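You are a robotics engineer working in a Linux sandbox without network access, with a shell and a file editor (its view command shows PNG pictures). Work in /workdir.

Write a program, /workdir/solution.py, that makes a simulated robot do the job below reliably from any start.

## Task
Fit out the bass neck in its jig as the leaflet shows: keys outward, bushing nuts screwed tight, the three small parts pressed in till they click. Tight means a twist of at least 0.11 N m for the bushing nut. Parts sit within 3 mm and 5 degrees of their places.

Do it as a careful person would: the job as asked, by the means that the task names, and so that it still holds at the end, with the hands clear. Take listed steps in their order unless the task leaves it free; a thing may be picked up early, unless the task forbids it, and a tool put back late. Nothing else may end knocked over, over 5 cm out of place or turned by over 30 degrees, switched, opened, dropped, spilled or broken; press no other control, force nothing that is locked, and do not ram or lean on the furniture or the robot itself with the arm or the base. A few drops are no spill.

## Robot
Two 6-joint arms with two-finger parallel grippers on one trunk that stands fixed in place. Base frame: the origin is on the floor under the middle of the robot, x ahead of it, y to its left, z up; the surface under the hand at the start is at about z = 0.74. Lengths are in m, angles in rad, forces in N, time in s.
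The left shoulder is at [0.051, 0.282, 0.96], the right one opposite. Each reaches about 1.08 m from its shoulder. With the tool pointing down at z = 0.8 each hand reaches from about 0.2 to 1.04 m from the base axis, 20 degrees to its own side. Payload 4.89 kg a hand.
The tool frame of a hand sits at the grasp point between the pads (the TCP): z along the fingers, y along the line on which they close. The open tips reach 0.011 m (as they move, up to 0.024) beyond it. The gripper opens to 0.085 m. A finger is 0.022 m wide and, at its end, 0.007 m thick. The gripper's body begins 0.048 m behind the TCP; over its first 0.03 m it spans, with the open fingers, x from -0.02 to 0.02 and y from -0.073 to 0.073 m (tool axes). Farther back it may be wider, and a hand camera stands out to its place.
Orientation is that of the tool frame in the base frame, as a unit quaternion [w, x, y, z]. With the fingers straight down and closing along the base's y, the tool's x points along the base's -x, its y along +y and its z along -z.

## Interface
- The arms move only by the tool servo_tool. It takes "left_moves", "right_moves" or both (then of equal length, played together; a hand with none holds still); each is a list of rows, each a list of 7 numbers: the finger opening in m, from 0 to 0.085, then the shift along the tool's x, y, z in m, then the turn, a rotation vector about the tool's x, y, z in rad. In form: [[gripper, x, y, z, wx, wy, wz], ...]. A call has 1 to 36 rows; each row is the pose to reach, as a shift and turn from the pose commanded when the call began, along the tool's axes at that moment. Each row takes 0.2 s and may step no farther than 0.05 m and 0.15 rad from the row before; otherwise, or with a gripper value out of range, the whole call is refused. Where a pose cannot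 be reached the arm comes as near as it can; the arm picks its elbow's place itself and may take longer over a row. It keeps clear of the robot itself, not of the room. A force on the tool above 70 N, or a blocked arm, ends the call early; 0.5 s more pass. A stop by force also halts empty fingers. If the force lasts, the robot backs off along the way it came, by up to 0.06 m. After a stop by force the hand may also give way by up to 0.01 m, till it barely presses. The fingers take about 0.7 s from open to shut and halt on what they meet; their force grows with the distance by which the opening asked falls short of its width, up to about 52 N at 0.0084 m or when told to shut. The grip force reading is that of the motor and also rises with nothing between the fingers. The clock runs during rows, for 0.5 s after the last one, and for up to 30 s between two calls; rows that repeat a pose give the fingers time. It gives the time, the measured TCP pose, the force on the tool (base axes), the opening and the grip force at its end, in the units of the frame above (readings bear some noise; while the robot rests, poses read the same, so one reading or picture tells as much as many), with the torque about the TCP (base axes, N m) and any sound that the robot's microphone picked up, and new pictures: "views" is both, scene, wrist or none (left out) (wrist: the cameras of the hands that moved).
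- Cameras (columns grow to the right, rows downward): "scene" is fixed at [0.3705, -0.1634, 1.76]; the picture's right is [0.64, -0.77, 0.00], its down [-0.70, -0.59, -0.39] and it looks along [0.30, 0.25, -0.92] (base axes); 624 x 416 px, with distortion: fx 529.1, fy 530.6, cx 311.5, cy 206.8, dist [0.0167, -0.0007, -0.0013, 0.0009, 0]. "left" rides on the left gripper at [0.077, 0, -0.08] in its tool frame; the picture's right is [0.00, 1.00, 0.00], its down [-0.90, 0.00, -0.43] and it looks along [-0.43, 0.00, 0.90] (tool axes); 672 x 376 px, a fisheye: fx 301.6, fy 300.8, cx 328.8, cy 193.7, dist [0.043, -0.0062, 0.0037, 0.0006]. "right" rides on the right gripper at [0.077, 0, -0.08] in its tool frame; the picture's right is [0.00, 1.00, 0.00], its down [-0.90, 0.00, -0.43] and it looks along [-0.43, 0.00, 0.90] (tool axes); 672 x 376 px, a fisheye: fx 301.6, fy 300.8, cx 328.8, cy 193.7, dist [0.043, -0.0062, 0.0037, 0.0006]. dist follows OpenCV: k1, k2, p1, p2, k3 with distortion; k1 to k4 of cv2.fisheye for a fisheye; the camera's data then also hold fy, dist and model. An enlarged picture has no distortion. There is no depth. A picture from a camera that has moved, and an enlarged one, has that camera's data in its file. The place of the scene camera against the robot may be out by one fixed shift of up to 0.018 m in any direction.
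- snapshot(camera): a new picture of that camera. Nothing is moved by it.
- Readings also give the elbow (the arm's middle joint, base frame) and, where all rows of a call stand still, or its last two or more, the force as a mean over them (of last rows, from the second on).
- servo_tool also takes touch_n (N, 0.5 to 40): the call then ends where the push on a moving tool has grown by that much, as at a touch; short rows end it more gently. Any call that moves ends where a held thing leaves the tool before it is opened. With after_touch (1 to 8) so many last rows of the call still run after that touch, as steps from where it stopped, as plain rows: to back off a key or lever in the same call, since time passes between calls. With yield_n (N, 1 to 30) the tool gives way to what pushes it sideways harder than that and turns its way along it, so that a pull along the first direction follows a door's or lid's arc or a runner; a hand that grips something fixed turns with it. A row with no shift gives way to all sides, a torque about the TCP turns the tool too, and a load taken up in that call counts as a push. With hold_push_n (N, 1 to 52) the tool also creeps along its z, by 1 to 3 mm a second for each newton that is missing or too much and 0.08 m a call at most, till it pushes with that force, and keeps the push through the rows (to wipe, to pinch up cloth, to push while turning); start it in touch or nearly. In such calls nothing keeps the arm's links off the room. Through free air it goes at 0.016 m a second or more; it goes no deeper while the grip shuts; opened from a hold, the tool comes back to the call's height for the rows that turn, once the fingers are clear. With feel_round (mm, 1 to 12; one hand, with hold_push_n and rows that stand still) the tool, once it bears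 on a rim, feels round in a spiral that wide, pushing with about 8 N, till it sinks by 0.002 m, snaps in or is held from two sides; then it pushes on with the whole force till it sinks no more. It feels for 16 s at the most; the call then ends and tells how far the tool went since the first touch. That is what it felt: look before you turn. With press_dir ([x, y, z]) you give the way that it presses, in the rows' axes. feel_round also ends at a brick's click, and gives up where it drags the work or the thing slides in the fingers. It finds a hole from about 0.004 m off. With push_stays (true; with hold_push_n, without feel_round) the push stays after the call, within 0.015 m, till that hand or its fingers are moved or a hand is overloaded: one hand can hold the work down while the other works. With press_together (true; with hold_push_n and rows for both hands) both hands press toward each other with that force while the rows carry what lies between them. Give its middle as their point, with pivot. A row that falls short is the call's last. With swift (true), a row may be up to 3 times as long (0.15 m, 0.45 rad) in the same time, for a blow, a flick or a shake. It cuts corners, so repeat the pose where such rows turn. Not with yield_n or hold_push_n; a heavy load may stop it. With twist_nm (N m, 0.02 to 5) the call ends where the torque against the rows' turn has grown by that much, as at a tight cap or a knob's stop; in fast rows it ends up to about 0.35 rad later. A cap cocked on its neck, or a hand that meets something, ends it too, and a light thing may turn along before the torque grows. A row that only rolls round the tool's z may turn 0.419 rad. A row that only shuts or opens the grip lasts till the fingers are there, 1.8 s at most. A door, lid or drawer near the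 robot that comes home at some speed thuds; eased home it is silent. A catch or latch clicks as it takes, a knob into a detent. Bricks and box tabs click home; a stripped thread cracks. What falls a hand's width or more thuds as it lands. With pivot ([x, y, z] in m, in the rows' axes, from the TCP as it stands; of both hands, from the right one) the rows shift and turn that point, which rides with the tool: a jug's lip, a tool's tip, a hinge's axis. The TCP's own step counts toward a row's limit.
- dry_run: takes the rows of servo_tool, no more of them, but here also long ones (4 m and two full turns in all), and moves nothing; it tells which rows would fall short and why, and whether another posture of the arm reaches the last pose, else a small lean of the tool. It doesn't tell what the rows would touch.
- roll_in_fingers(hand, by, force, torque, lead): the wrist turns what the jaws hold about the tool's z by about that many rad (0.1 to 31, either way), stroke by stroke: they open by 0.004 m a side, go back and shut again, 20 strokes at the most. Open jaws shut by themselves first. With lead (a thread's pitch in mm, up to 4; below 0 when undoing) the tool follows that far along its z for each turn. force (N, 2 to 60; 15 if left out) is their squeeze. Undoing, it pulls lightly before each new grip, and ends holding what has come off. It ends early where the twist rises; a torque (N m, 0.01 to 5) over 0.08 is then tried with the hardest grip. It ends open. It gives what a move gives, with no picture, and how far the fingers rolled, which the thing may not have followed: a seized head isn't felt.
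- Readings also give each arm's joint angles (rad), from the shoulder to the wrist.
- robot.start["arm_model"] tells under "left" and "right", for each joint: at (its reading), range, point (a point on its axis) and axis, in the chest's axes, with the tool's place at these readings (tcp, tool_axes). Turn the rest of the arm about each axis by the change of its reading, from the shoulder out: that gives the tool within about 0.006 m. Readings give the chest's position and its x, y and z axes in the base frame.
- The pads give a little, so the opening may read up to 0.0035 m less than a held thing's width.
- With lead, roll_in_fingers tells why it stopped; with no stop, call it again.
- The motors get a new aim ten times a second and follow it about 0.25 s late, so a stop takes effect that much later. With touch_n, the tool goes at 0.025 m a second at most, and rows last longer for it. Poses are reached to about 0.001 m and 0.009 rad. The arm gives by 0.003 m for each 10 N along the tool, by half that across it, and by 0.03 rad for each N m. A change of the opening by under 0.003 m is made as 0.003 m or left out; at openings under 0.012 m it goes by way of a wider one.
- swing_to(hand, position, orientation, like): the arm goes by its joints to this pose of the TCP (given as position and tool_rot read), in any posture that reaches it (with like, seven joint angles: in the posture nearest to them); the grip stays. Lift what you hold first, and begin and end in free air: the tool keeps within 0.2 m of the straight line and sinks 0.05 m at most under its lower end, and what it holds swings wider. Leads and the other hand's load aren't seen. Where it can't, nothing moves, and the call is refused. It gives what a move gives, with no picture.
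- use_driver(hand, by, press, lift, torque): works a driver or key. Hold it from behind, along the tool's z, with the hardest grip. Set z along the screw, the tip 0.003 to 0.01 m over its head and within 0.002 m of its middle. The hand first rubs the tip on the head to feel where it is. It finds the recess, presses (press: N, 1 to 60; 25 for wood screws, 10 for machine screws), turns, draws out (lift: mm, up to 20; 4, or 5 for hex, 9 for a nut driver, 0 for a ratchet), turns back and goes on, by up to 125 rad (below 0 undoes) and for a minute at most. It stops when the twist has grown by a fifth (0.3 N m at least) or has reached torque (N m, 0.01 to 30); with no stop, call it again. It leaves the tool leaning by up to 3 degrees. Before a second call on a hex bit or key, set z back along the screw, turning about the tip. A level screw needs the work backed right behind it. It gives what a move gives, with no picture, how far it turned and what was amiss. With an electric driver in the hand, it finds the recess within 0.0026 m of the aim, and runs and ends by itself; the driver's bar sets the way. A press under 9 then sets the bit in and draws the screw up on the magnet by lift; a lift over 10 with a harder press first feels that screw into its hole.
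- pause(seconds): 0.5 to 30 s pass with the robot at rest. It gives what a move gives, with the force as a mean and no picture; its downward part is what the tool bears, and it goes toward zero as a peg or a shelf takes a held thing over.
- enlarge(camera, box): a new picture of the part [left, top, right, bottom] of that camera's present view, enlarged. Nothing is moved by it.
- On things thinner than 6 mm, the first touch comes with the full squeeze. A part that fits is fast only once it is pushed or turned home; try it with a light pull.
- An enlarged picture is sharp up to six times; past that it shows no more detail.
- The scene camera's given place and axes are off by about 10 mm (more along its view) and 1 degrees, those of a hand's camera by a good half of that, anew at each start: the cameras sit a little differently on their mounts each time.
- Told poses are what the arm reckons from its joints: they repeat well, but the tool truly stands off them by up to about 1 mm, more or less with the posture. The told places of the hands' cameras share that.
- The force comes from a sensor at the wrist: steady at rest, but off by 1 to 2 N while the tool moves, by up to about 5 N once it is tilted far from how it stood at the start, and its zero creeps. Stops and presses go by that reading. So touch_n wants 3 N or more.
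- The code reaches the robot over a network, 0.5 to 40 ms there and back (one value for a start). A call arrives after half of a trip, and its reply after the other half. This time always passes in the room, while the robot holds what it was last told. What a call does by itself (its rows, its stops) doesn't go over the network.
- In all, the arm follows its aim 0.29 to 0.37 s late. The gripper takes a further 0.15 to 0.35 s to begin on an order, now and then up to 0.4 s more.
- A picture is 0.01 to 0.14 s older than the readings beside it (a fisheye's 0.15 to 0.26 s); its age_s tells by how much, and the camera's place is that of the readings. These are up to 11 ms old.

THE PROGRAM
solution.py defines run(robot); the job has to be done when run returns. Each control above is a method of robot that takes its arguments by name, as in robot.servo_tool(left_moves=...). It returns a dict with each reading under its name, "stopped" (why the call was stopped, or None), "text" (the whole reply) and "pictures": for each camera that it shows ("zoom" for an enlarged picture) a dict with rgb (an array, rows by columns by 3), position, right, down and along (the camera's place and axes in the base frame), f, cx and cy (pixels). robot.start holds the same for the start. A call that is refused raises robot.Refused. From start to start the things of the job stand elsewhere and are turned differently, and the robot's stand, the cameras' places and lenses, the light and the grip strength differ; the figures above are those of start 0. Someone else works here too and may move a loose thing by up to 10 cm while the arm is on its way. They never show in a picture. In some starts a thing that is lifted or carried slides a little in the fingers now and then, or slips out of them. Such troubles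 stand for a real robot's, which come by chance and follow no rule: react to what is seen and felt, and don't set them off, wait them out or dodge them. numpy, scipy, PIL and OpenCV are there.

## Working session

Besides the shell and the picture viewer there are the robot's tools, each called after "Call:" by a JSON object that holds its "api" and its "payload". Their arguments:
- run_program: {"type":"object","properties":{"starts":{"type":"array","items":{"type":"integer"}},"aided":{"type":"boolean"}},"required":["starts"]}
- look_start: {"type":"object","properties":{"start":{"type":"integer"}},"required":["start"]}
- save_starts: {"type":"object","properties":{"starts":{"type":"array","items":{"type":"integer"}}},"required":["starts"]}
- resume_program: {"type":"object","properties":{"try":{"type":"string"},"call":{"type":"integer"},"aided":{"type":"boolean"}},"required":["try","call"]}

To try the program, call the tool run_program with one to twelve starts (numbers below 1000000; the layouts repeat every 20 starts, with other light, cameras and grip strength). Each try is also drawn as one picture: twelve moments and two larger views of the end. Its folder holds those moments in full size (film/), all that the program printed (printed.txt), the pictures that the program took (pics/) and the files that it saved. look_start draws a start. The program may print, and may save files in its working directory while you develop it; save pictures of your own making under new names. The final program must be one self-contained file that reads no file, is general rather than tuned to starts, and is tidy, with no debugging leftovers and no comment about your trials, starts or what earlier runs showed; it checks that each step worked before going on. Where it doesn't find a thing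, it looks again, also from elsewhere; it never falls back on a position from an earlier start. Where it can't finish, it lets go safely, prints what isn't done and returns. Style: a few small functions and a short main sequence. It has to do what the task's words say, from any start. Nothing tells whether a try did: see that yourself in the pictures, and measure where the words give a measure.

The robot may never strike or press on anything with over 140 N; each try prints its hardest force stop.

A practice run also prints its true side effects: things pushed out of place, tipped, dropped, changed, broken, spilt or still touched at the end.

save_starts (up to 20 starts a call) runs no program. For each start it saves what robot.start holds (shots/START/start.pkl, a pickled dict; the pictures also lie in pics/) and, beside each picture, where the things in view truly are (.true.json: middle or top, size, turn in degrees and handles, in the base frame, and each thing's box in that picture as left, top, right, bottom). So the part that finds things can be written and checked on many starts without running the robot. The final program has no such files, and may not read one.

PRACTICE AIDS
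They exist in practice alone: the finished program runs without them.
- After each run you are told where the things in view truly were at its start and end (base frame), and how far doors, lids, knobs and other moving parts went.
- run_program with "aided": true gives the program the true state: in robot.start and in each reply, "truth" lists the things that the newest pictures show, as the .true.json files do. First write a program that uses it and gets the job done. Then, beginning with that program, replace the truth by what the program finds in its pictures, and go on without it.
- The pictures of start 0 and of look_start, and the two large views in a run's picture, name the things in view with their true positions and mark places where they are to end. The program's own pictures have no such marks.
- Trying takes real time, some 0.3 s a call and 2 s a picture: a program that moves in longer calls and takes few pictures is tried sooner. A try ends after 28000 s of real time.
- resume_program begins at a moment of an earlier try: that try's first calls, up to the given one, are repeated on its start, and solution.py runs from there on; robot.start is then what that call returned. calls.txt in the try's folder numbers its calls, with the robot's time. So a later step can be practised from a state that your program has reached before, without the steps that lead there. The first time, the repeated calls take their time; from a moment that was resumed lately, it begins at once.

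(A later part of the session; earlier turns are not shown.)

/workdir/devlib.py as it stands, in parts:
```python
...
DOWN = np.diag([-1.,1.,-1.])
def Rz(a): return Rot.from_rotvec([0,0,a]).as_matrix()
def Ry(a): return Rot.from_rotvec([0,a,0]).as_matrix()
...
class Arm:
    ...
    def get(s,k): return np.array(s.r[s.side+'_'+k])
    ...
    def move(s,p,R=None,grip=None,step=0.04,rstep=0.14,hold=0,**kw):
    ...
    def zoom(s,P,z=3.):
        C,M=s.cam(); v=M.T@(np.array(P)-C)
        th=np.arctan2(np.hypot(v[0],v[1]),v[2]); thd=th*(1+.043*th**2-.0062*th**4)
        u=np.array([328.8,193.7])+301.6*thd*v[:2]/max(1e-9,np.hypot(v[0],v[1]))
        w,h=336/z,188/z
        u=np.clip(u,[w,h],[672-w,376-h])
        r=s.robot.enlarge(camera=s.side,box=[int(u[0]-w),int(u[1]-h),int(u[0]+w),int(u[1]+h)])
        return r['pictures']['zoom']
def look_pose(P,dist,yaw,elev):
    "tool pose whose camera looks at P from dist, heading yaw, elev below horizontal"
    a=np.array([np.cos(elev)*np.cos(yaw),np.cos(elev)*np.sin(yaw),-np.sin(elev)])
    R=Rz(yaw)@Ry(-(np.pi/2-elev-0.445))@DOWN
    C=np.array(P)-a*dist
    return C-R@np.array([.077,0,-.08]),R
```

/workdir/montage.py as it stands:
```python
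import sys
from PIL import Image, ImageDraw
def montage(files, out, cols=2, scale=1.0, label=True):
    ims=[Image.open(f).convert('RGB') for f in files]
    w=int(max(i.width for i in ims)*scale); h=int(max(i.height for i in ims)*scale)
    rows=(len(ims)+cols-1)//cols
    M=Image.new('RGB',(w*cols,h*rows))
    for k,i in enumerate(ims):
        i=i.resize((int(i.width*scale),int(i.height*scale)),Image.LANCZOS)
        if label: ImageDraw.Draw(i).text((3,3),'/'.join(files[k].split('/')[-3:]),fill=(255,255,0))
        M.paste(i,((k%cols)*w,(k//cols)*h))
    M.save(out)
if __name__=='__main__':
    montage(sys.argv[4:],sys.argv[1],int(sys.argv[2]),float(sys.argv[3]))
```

View /workdir/tmp/m.png

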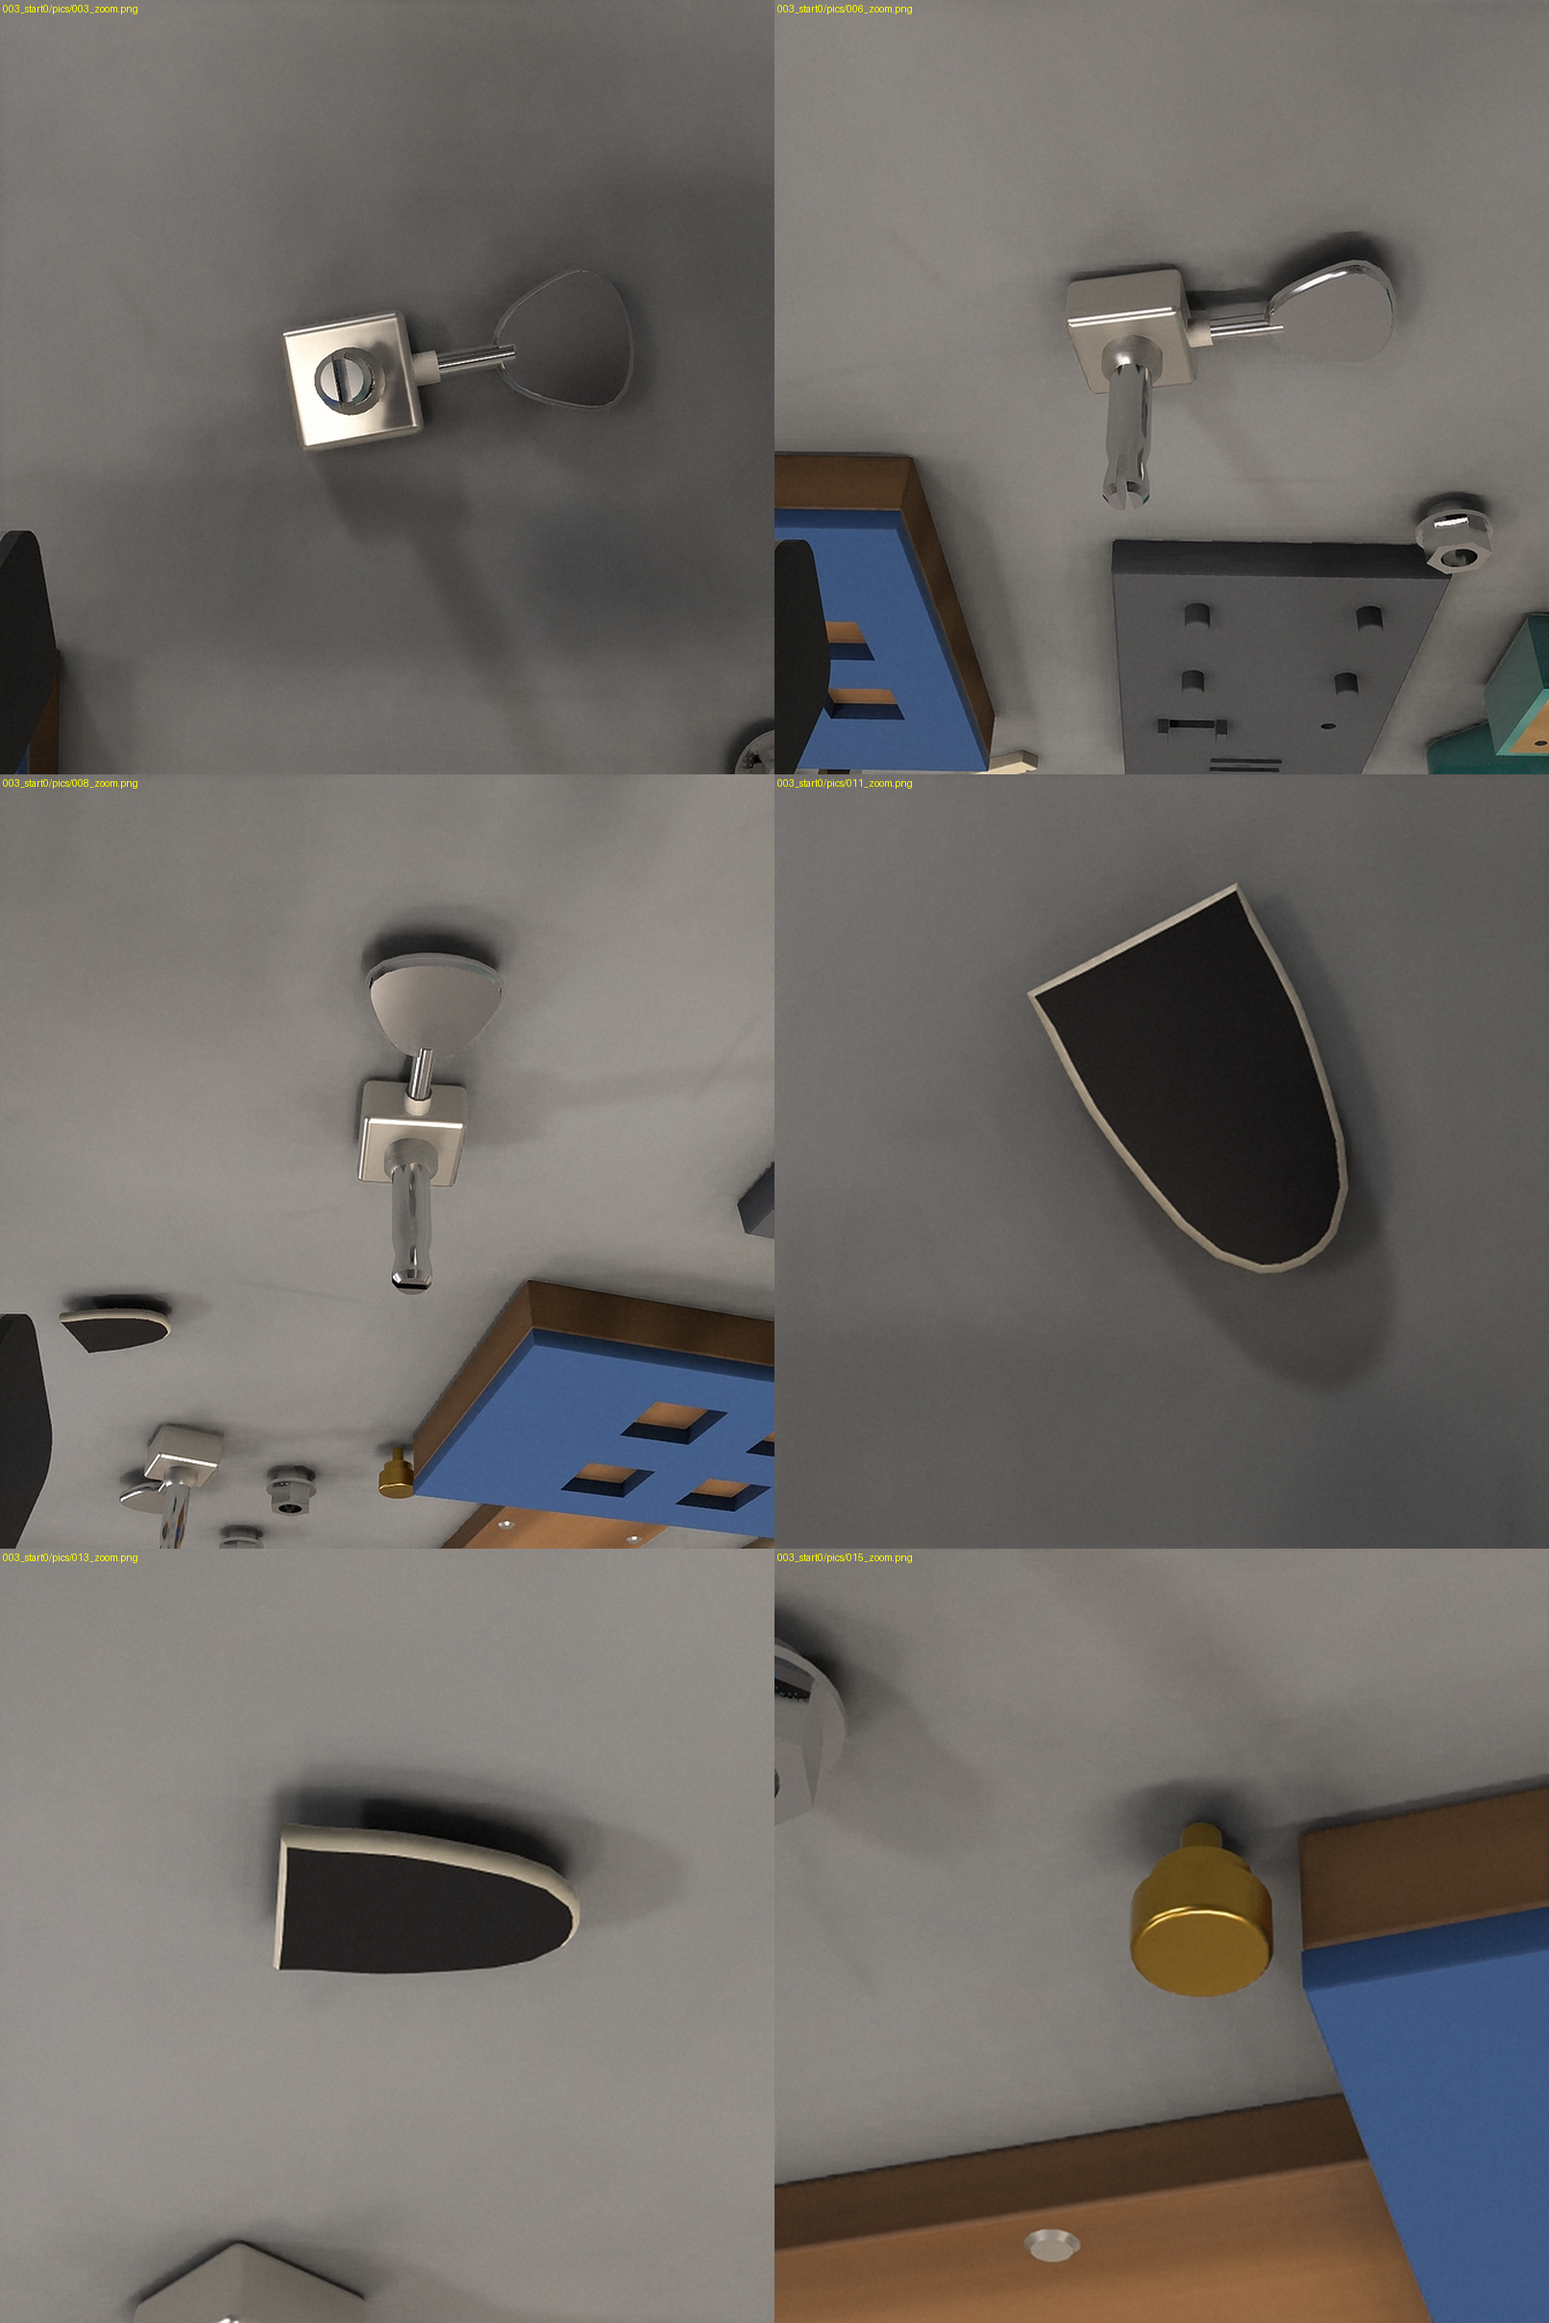

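View /workdir/tmp/m2.png

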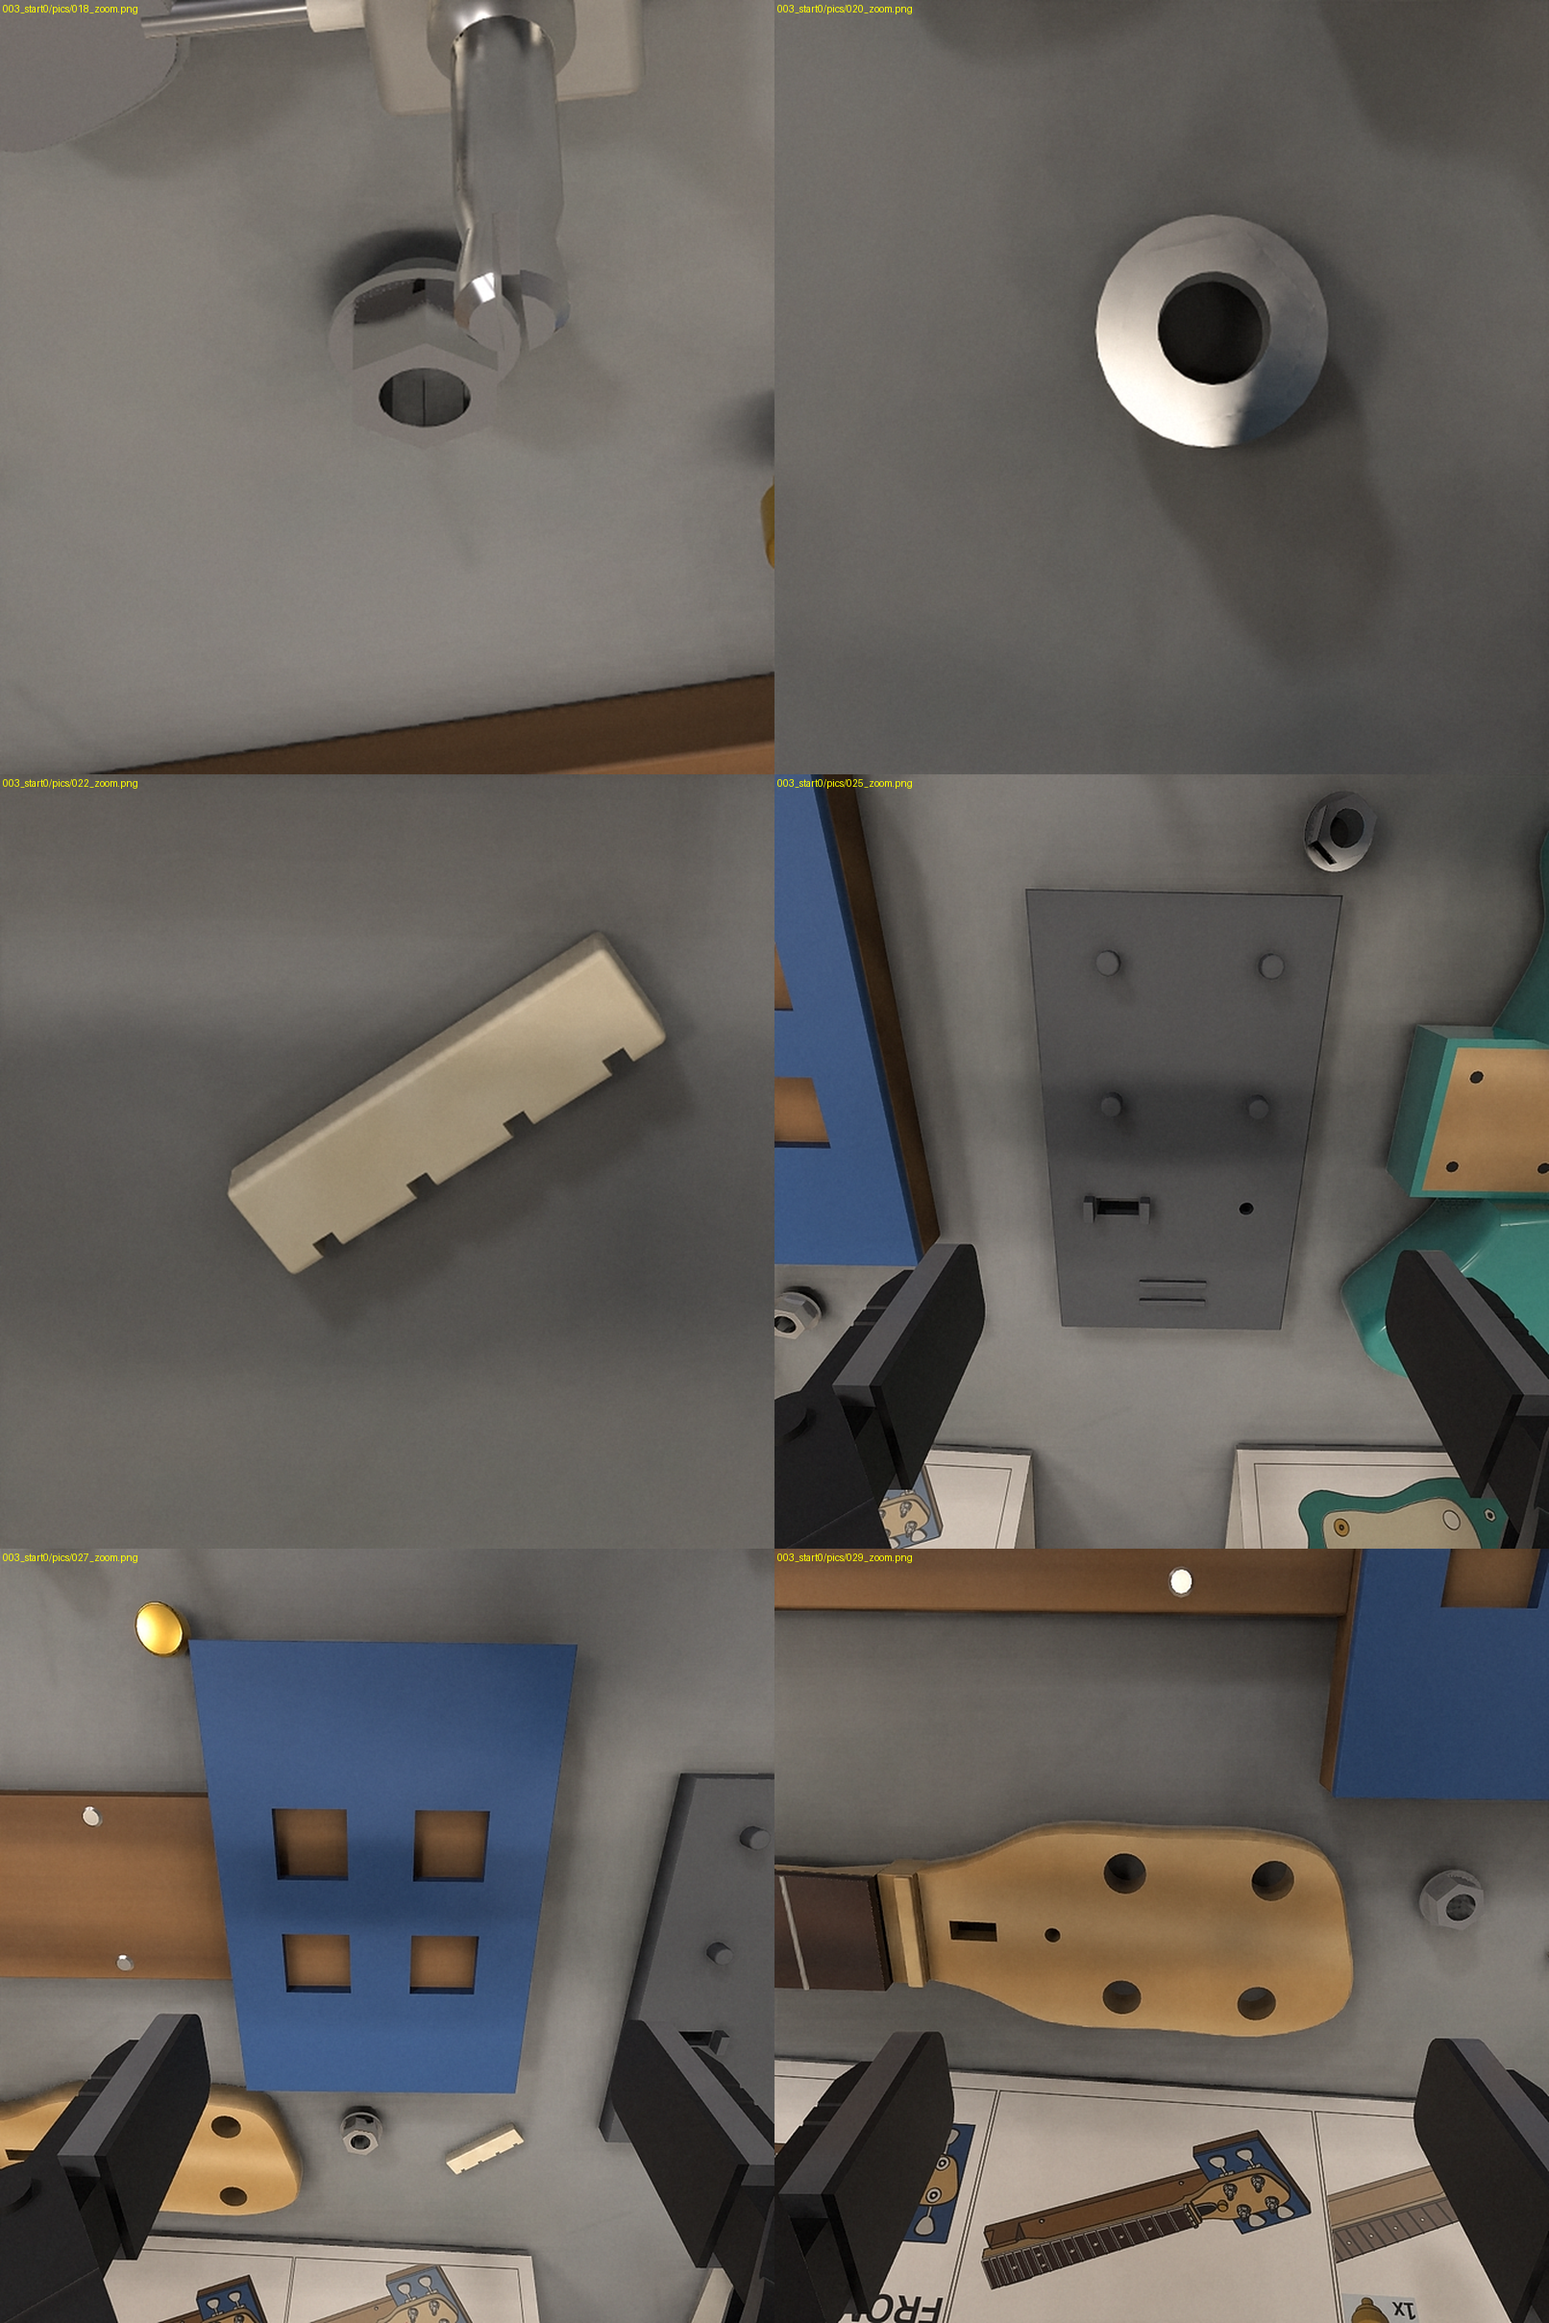

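```bash
cd /workdir; for i in 003 011 025; do cat runs/003_start0/pics/${i}_zoom.json; echo; done; cat runs/003_start0/calls.txt | head -5; ls runs/003_start0; cat > solution.py <<'EOF'
import sys, os, time
sys.path.insert(0,'/workdir')
from devlib import *
def run(robot):
    L=Arm(robot,'left'); Rr=Arm(robot,'right')
    Rr.move([0.5,-0.5,1.05])
    pics=[]
    def view(P,dist,yaw,elev,z,A=L,tag=''):
        t=time.time()
        p,R=look_pose(P,dist,yaw,np.radians(elev))
        A.move(p,R,hold=1)
        t1=time.time()
        q=A.zoom(P,z); q['tcp']=A.p; q['R']=A.R; q['side']=A.side; q['tag']=tag; q['q']=A.get('joint angles'); q['P']=P
        print('view',tag,A.p,p,A.r['time_s'],t1-t,time.time()-t1)
        pics.append(q)
    J=[0.72,0.16,0.765]
    for yaw,el,d in [(0,90,.25),(0,65,.25),(0,42,.28),(-1.5,50,.28),(-1.5,80,.25),(-2.6,75,.25),(0,75,.35),(1.5,80,.25),(1.5,50,.28),(0.7,60,0.25)]:
        view(J,d,yaw,el,1.7,tag='jig')
    H=[0.853,0.03,0.755]
    for yaw,el,d in [(0,80,.22),(0,45,.24),(-1.2,50,.24),(1.2,55,.24)]:
        view(H,d,yaw,el,2.2,tag='head')
    for yaw,el,d in [(0,25,.30),(-1.4,25,.30)]:
        view([0.557,0.30,0.766],d,yaw,el,6,tag='tuner')
    view([0.645,0.37,0.748],.3,0.3,20,6,tag='nut')
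    view([0.498,0.157,0.744],.3,-1.05,17,6,tag='cover')
    view([0.617,0.079,0.749],.3,-0.5,20,6,tag='ret')
    L.move([0.5,0.3,1.0],DOWN)
    r=robot.enlarge(camera='scene',box=[0,0,624,416])
    for yaw,el,d in [(0,90,.25),(0,50,.28),(1.5,80,.25),(1.5,50,.28),(-1,70,.28)]:
        L.move([0.45,0.55,1.05],DOWN)
        view(J,d,yaw,el,1.7,A=Rr,tag='jig')
    for P,yaw,el in [([0.72,-0.22,0.77],0,80),([0.72,-0.22,0.77],0,40),([0.72,-0.22,0.77],1.4,45),([0.85,-0.3,0.76],0,70),([0.85,-0.3,0.76],1.4,35),([0.85,-0.12,0.76],0,70),([0.85,-0.12,0.76],0,35)]:
        view(P,.27,yaw,el,1.7,A=Rr,tag='heel')
    Rr.move([0.55,-0.3,0.95],DOWN)
    L.move([0.55,0.1,0.9],Rz(-1.57)@Ry(-1.0)@DOWN)
    q=L.zoom([0.55,-0.3,1.03],1.5)
    Rr.move([0.55,-0.3,0.95],Rz(1.57)@DOWN,grip=0.02,hold=3)
    q=L.zoom([0.55,-0.3,1.03],1.5)
    pickle.dump(pics,open('pics.pkl','wb'))
EOF
```

```text
{"position": [0.558, 0.2889, 0.9596], "right": [0.0034, 1.0, 0.001], "down": [1.0, -0.0034, -0.0008], "along": [-0.0008, 0.001, -1.0], "f": 856.1, "cx": 338.4, "cy": 331.9, "age_s": 0.239}
{"position": [0.5001, 0.1552, 0.9433], "right": [0.0051, 1.0, 0.0042], "down": [1.0, -0.005, -0.0004], "along": [-0.0004, 0.0042, -1.0], "f": 1786.4, "cx": 340.6, "cy": 343.4, "age_s": 0.24}
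{"position": [0.6638, 0.3188, 0.9479], "right": [-0.003, 1.0, 0.0057], "down": [0.9047, 0.0003, 0.4262], "along": [0.4262, 0.0065, -0.9047], "f": 461.2, "cx": 338.9, "cy": 338.2, "age_s": 0.239}
1 2.1 s servo_tool
2 4.2 s servo_tool
3 4.2 s enlarge
4 6.5 s servo_tool
5 6.5 s enlarge
calls.txt
film
film.png
pics
pics.pkl
printed.txt
solution.py
```

Call:
{"api": "run_program", "payload": {"starts": [0]}}

```text
start 0: the program ran to its end; ended at 100 s after 75 calls; force stops 0; side effects: none; picture: runs/004_start0/film.png
truly, at the start (base frame, m): bass neck middle [0.852, -0.143, 0.752], turned -92.0 degrees; machine head middle [0.557, 0.3, 0.766], turned 11.0 degrees; machine head middle [0.527, 0.037, 0.766], turned 172.0 degrees; machine head middle [0.733, -0.308, 0.766], turned 85.0 degrees; machine head middle [0.612, -0.299, 0.766], turned 46.0 degrees; bushing nut middle [0.58, 0.039, 0.748], turned -167.0 degrees; bushing nut middle [0.645, 0.37, 0.748], turned -40.0 degrees; bushing nut middle [0.844, 0.142, 0.748], turned -134.0 degrees; bushing nut middle [0.571, -0.04, 0.748], turned -160.0 degrees; string nut middle [0.861, 0.208, 0.743], turned -142.0 degrees; truss rod cover middle [0.498, 0.157, 0.744], turned -152.0 degrees; string retainer middle [0.617, 0.079, 0.749], turned -111.0 degrees; parts board middle [0.755, 0.321, 0.749], turned -90.0 degrees
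truly, at the end (base frame, m): bass neck middle [0.852, -0.143, 0.752], turned -92.0 degrees; machine head middle [0.557, 0.3, 0.766], turned 11.0 degrees; machine head middle [0.527, 0.037, 0.766], turned 172.0 degrees; machine head middle [0.733, -0.308, 0.766], turned 85.0 degrees; machine head middle [0.612, -0.299, 0.766], turned 46.0 degrees; bushing nut middle [0.58, 0.039, 0.748], turned -167.0 degrees; bushing nut middle [0.645, 0.37, 0.748], turned -40.0 degrees; bushing nut middle [0.844, 0.142, 0.748], turned -134.0 degrees; bushing nut middle [0.571, -0.04, 0.748], turned -160.0 degrees; string nut middle [0.861, 0.208, 0.743], turned -142.0 degrees; truss rod cover middle [0.498, 0.157, 0.744], turned -152.0 degrees; string retainer middle [0.617, 0.079, 0.749], turned -111.0 degrees; parts board middle [0.755, 0.321, 0.749], turned -90.0 degrees; clothes brush middle [0.465, -0.675, 0.818], turned -82.0 degrees; folded orange t-shirt middle [0.507, -0.677, 0.792], turned -90.0 degrees; sticker roll middle [0.555, -0.69, 0.814], turned -90.0 degrees
3662 0.8144557476043701
view jig [0.6884 0.1339 0.9087] [0.68791006 0.13297101 0.90779921] 27.0 1.472353458404541 1.154480218887329
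view head [0.8357 0.048  0.8787] [0.86762363 0.03       0.87399303] 29.4 1.6130335330963135 0.8405308723449707
view head [0.7828 0.0299 0.8753] [0.78258525 0.03       0.87500329] 31.4 1.2606630325317383 0.8250293731689453
view head [0.8312 0.0855 0.8806] [0.83137165 0.08563139 0.88068369] 34.2 1.8994247913360596 1.1725289821624756
view head [ 0.835  -0.0149  0.8853] [ 0.83542324 -0.01521009  0.88540756] 38.7 3.167945623397827 0.869225263595581
view tuner [0.4226 0.2808 0.8813] [0.39540977 0.3        0.88004004] 42.2 2.4108688831329346 1.1057465076446533
view tuner [0.423  0.2807 0.8811] [0.52953497 0.45923905 0.88004004] 43.1 0.7403132915496826 0.8673367500305176
view nut [0.4814 0.3194 0.8473] [0.48171907 0.31949129 0.84752256] 44.4 0.9917805194854736 0.8007197380065918
view cover [0.4653 0.3173 0.8447] [0.41048275 0.30957016 0.83444119] 45.8 1.0811336040496826 0.8296148777008057
view ret [0.467  0.1606 0.8486] [0.46700835 0.16094081 0.84852256] 47.5 1.3780863285064697 1.1173467636108398
view jig [0.7174 0.0636 0.9287] [0.75506439 0.16       0.90964589] 56.0 2.8526930809020996 1.0911626815795898
view jig [0.6339 0.159  0.9215] [0.63460067 0.16       0.92132547] 58.9 1.4732887744903564 0.8783152103424072
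view jig [0.7024 0.1674 0.915 ] [0.72066593 0.16939061 0.91353726] 62.6 2.0050811767578125 1.281343936920166
view jig [0.7138 0.0743 0.922 ] [0.71395909 0.07481459 0.92132547] 65.4 1.2969772815704346 0.8461024761199951
view jig [0.7055 0.1824 0.9401] [0.70552927 0.18253683 0.94110618] 70.8 2.9130489826202393 1.1967084407806396
view heel [ 0.7246 -0.22    0.9373] [ 0.72594123 -0.22        0.93823342] 73.9 2.1095070838928223 0.9128234386444092
view heel [ 0.6164 -0.22    0.9027] [ 0.61641289 -0.22        0.90269322] 76.0 1.6185286045074463 1.155667781829834
view heel [ 0.7047 -0.31    0.9114] [ 0.70442626 -0.31029475  0.91121649] 79.1 2.220031976699829 1.0008172988891602
view heel [ 0.8264 -0.2999  0.926 ] [ 0.82663754 -0.3         0.92670926] 82.3 1.9627342224121094 1.0650196075439453
view heel [ 0.8302 -0.4129  0.8831] [ 0.83049493 -0.41308815  0.88316007] 85.4 2.180488348007202 0.9283666610717773
view heel [ 0.8269 -0.1207  0.9265] [ 0.82663754 -0.12        0.92670926] 88.5 2.3500592708587646 1.1475541591644287
view heel [ 0.7352 -0.1193  0.8835] [ 0.73524209 -0.12        0.88316007] 90.4 1.3367788791656494 0.778935432434082
```

```bash
cd /workdir; ls runs/004_start0; cut -c1-130 runs/004_start0/printed.txt
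```

```text
calls.txt
film
film.png
pics
pics.pkl
printed.txt
solution.py
view jig [0.7548 0.1596 0.9093] [0.75506439 0.16       0.90964589] 4.6 1.51987624168396 1.1074535846710205
view jig [0.6907 0.16   0.9115] [0.69064914 0.16       0.91091255] 6.5 1.4412901401519775 1.0071749687194824
view jig [0.614  0.1601 0.9077] [0.61367547 0.16       0.90791883] 8.0 1.130082130432129 0.9156725406646729
view jig [0.7132 0.2458 0.9217] [0.71395909 0.24518541 0.92132547] 11.1 2.1794638633728027 0.8573818206787109
view jig [0.7211 0.1499 0.9137] [0.72066593 0.15060939 0.91353726] 12.8 1.2861979007720947 1.165045976638794
view jig [0.7232 0.1617 0.9133] [0.72305696 0.16183906 0.91379253] 15.3 1.9150757789611816 0.8889105319976807
view jig [0.6906 0.1607 1.0102] [0.69055059 0.16       1.01038512] 20.1 3.299579620361328 1.0605731010437012
view jig [0.7204 0.1694 0.914 ] [0.72066593 0.16939061 0.91353726] 23.2 2.1732981204986572 0.8702170848846436
view jig [0.7141 0.0744 0.9203] [0.71395909 0.07481459 0.92132547] 24.9 1.1768357753753662 0.8144557476043701
view jig [0.6884 0.1339 0.9087] [0.68791006 0.13297101 0.90779921] 27.0 1.472353458404541 1.154480218887329
view head [0.8357 0.048  0.8787] [0.86762363 0.03       0.87399303] 29.4 1.6130335330963135 0.8405308723449707
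view head [0.7828 0.0299 0.8753] [0.78258525 0.03       0.87500329] 31.4 1.2606630325317383 0.8250293731689453
view head [0.8312 0.0855 0.8806] [0.83137165 0.08563139 0.88068369] 34.2 1.8994247913360596 1.1725289821624756
view head [ 0.835  -0.0149  0.8853] [ 0.83542324 -0.01521009  0.88540756] 38.7 3.167945623397827 0.869225263595581
view tuner [0.4226 0.2808 0.8813] [0.39540977 0.3        0.88004004] 42.2 2.4108688831329346 1.1057465076446533
view tuner [0.423  0.2807 0.8811] [0.52953497 0.45923905 0.88004004] 43.1 0.7403132915496826 0.8673367500305176
view nut [0.4814 0.3194 0.8473] [0.48171907 0.31949129 0.84752256] 44.4 0.9917805194854736 0.8007197380065918
view cover [0.4653 0.3173 0.8447] [0.41048275 0.30957016 0.83444119] 45.8 1.0811336040496826 0.8296148777008057
view ret [0.467  0.1606 0.8486] [0.46700835 0.16094081 0.84852256] 47.5 1.3780863285064697 1.1173467636108398
view jig [0.7174 0.0636 0.9287] [0.75506439 0.16       0.90964589] 56.0 2.8526930809020996 1.0911626815795898
view jig [0.6339 0.159  0.9215] [0.63460067 0.16       0.92132547] 58.9 1.4732887744903564 0.8783152103424072
view jig [0.7024 0.1674 0.915 ] [0.72066593 0.16939061 0.91353726] 62.6 2.0050811767578125 1.281343936920166
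view jig [0.7138 0.0743 0.922 ] [0.71395909 0.07481459 0.92132547] 65.4 1.2969772815704346 0.8461024761199951
view jig [0.7055 0.1824 0.9401] [0.70552927 0.18253683 0.94110618] 70.8 2.9130489826202393 1.1967084407806396
view heel [ 0.7246 -0.22    0.9373] [ 0.72594123 -0.22        0.93823342] 73.9 2.1095070838928223 0.9128234386444092
view heel [ 0.6164 -0.22    0.9027] [ 0.61641289 -0.22        0.90269322] 76.0 1.6185286045074463 1.155667781829834
view heel [ 0.7047 -0.31    0.9114] [ 0.70442626 -0.31029475  0.91121649] 79.1 2.220031976699829 1.0008172988891602
view heel [ 0.8264 -0.2999  0.926 ] [ 0.82663754 -0.3         0.92670926] 82.3 1.9627342224121094 1.0650196075439453
view heel [ 0.8302 -0.4129  0.8831] [ 0.83049493 -0.41308815  0.88316007] 85.4 2.180488348007202 0.9283666610717773
view heel [ 0.8269 -0.1207  0.9265] [ 0.82663754 -0.12        0.92670926] 88.5 2.3500592708587646 1.1475541591644287
view heel [ 0.7352 -0.1193  0.8835] [ 0.73524209 -0.12        0.88316007] 90.4 1.3367788791656494 0.778935432434082
```

```bash
cd /workdir; ls . runs; python3 - <<'EOF'
import pickle,numpy as np
P=pickle.load(open('runs/004_start0/pics.pkl','rb'))
for i,q in enumerate(P): print(i,q['tag'],q['side'],q['tcp'],q['q'],q['f'])
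EOF
f=($(ls runs/004_start0/pics/*zoom.png)); echo ${#f[@]}; python3 montage.py tmp/m.png 3 0.75 ${f[@]:14:6} ${f[@]:32:2}
```

```text
.:
__pycache__
devlib.py
montage.py
pics
runs
shots
solution.py
start0
tmp

runs:
002_start0
003_start0
004_start0
0 jig left [0.7548 0.1596 0.9093] [0.155 0.962 0.    0.693 1.213 1.504 0.136] 425.0
1 jig left [0.6907 0.16   0.9115] [0.194 0.538 0.    1.485 2.018 1.573 0.195] 425.7
2 jig left [0.614  0.1601 0.9077] [0.257 0.321 0.    2.004 2.705 1.667 0.239] 426.4
3 jig left [0.7132 0.2458 0.9217] [-0.031  0.483  0.     1.567  2.061  1.319 -1.529] 426.4
4 jig left [0.7211 0.1499 0.9137] [ 0.284  0.675  0.     1.248  1.826  1.826 -1.199] 424.6
5 jig left [0.7232 0.1617 0.9133] [ 0.225  0.562  0.     1.489  2.182  1.696 -2.384] 425.9
6 jig left [0.6906 0.1607 1.0102] [0.18  0.552 0.    1.161 1.536 1.536 0.173] 425.9
7 jig left [0.7204 0.1694 0.914 ] [0.077 0.56  0.    1.47  2.028 1.295 1.578] 426.2
8 jig left [0.7141 0.0744 0.9203] [0.382 0.723 0.    1.15  1.791 1.812 1.897] 426.2
9 jig left [0.6884 0.1339 0.9087] [0.257 0.543 0.    1.501 2.093 1.639 0.951] 423.8
10 head left [0.8357 0.048  0.8787] [0.272 1.321 0.    0.07  1.19  1.508 0.382] 580.3
11 head left [0.7828 0.0299 0.8753] [0.367 0.785 0.    1.288 2.395 1.691 0.349] 597.8
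12 head left [0.8312 0.0855 0.8806] [ 0.187  0.859  0.     1.068  2.061  1.356 -1.002] 598.3
13 head left [ 0.835  -0.0149  0.8853] [0.405 1.182 0.    0.38  1.555 1.737 1.607] 598.3
14 tuner left [0.4226 0.2808 0.8813] [0.056 0.054 0.    2.777 3.491 1.634 0.113] 1780.0
15 tuner left [0.423  0.2807 0.8811] [0.058 0.056 0.    2.775 3.487 1.635 0.115] 1780.0
16 nut left [0.4814 0.3194 0.8473] [0.063 0.442 0.    2.667 3.85  1.82  0.264] 1786.4
17 cover left [0.4653 0.3173 0.8447] [-0.147  0.503  0.     2.791  4.075  1.459 -0.106] 926.2
18 ret left [0.467  0.1606 0.8486] [ 0.162  0.449  0.     2.628  3.833  1.337 -0.243] 1786.4
19 jig right [0.7174 0.0636 0.9287] [0.422 1.271 0.    0.037 0.963 1.417 0.401] 348.7
20 jig right [0.6339 0.159  0.9215] [0.67  0.764 0.    1.145 2.107 1.721 0.653] 426.2
21 jig right [0.7024 0.1674 0.915 ] [ 0.628  1.293  0.     0.054  1.241  1.719 -0.562] 422.4
22 jig right [0.7138 0.0743 0.922 ] [ 0.417  0.773  0.     1.107  2.     1.351 -1.068] 426.4
23 jig right [0.7055 0.1824 0.9401] [0.572 1.101 0.    0.396 1.492 1.475 1.569] 426.4
24 heel right [ 0.7246 -0.22    0.9373] [0.089 0.681 0.    1.129 1.538 1.545 0.086] 425.9
25 heel right [ 0.6164 -0.22    0.9027] [0.14  0.286 0.    2.105 2.822 1.628 0.129] 424.6
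26 heel right [ 0.7047 -0.31    0.9114] [-0.164  0.443  0.     1.677  2.126  1.234 -1.564] 425.0
27 heel right [ 0.8264 -0.2999  0.926 ] [-0.017  0.799  0.     0.976  1.676  1.576 -0.017] 424.8
28 heel right [ 0.8302 -0.4129  0.8831] [-0.325  0.756  0.     1.255  1.925  1.059 -1.745] 424.6
29 heel right [ 0.8269 -0.1207  0.9265] [0.202 0.941 0.    0.717 1.567 1.55  0.202] 425.9
30 heel right [ 0.7352 -0.1193  0.8835] [0.283 0.6   0.    1.709 2.805 1.707 0.246] 426.4
34
```

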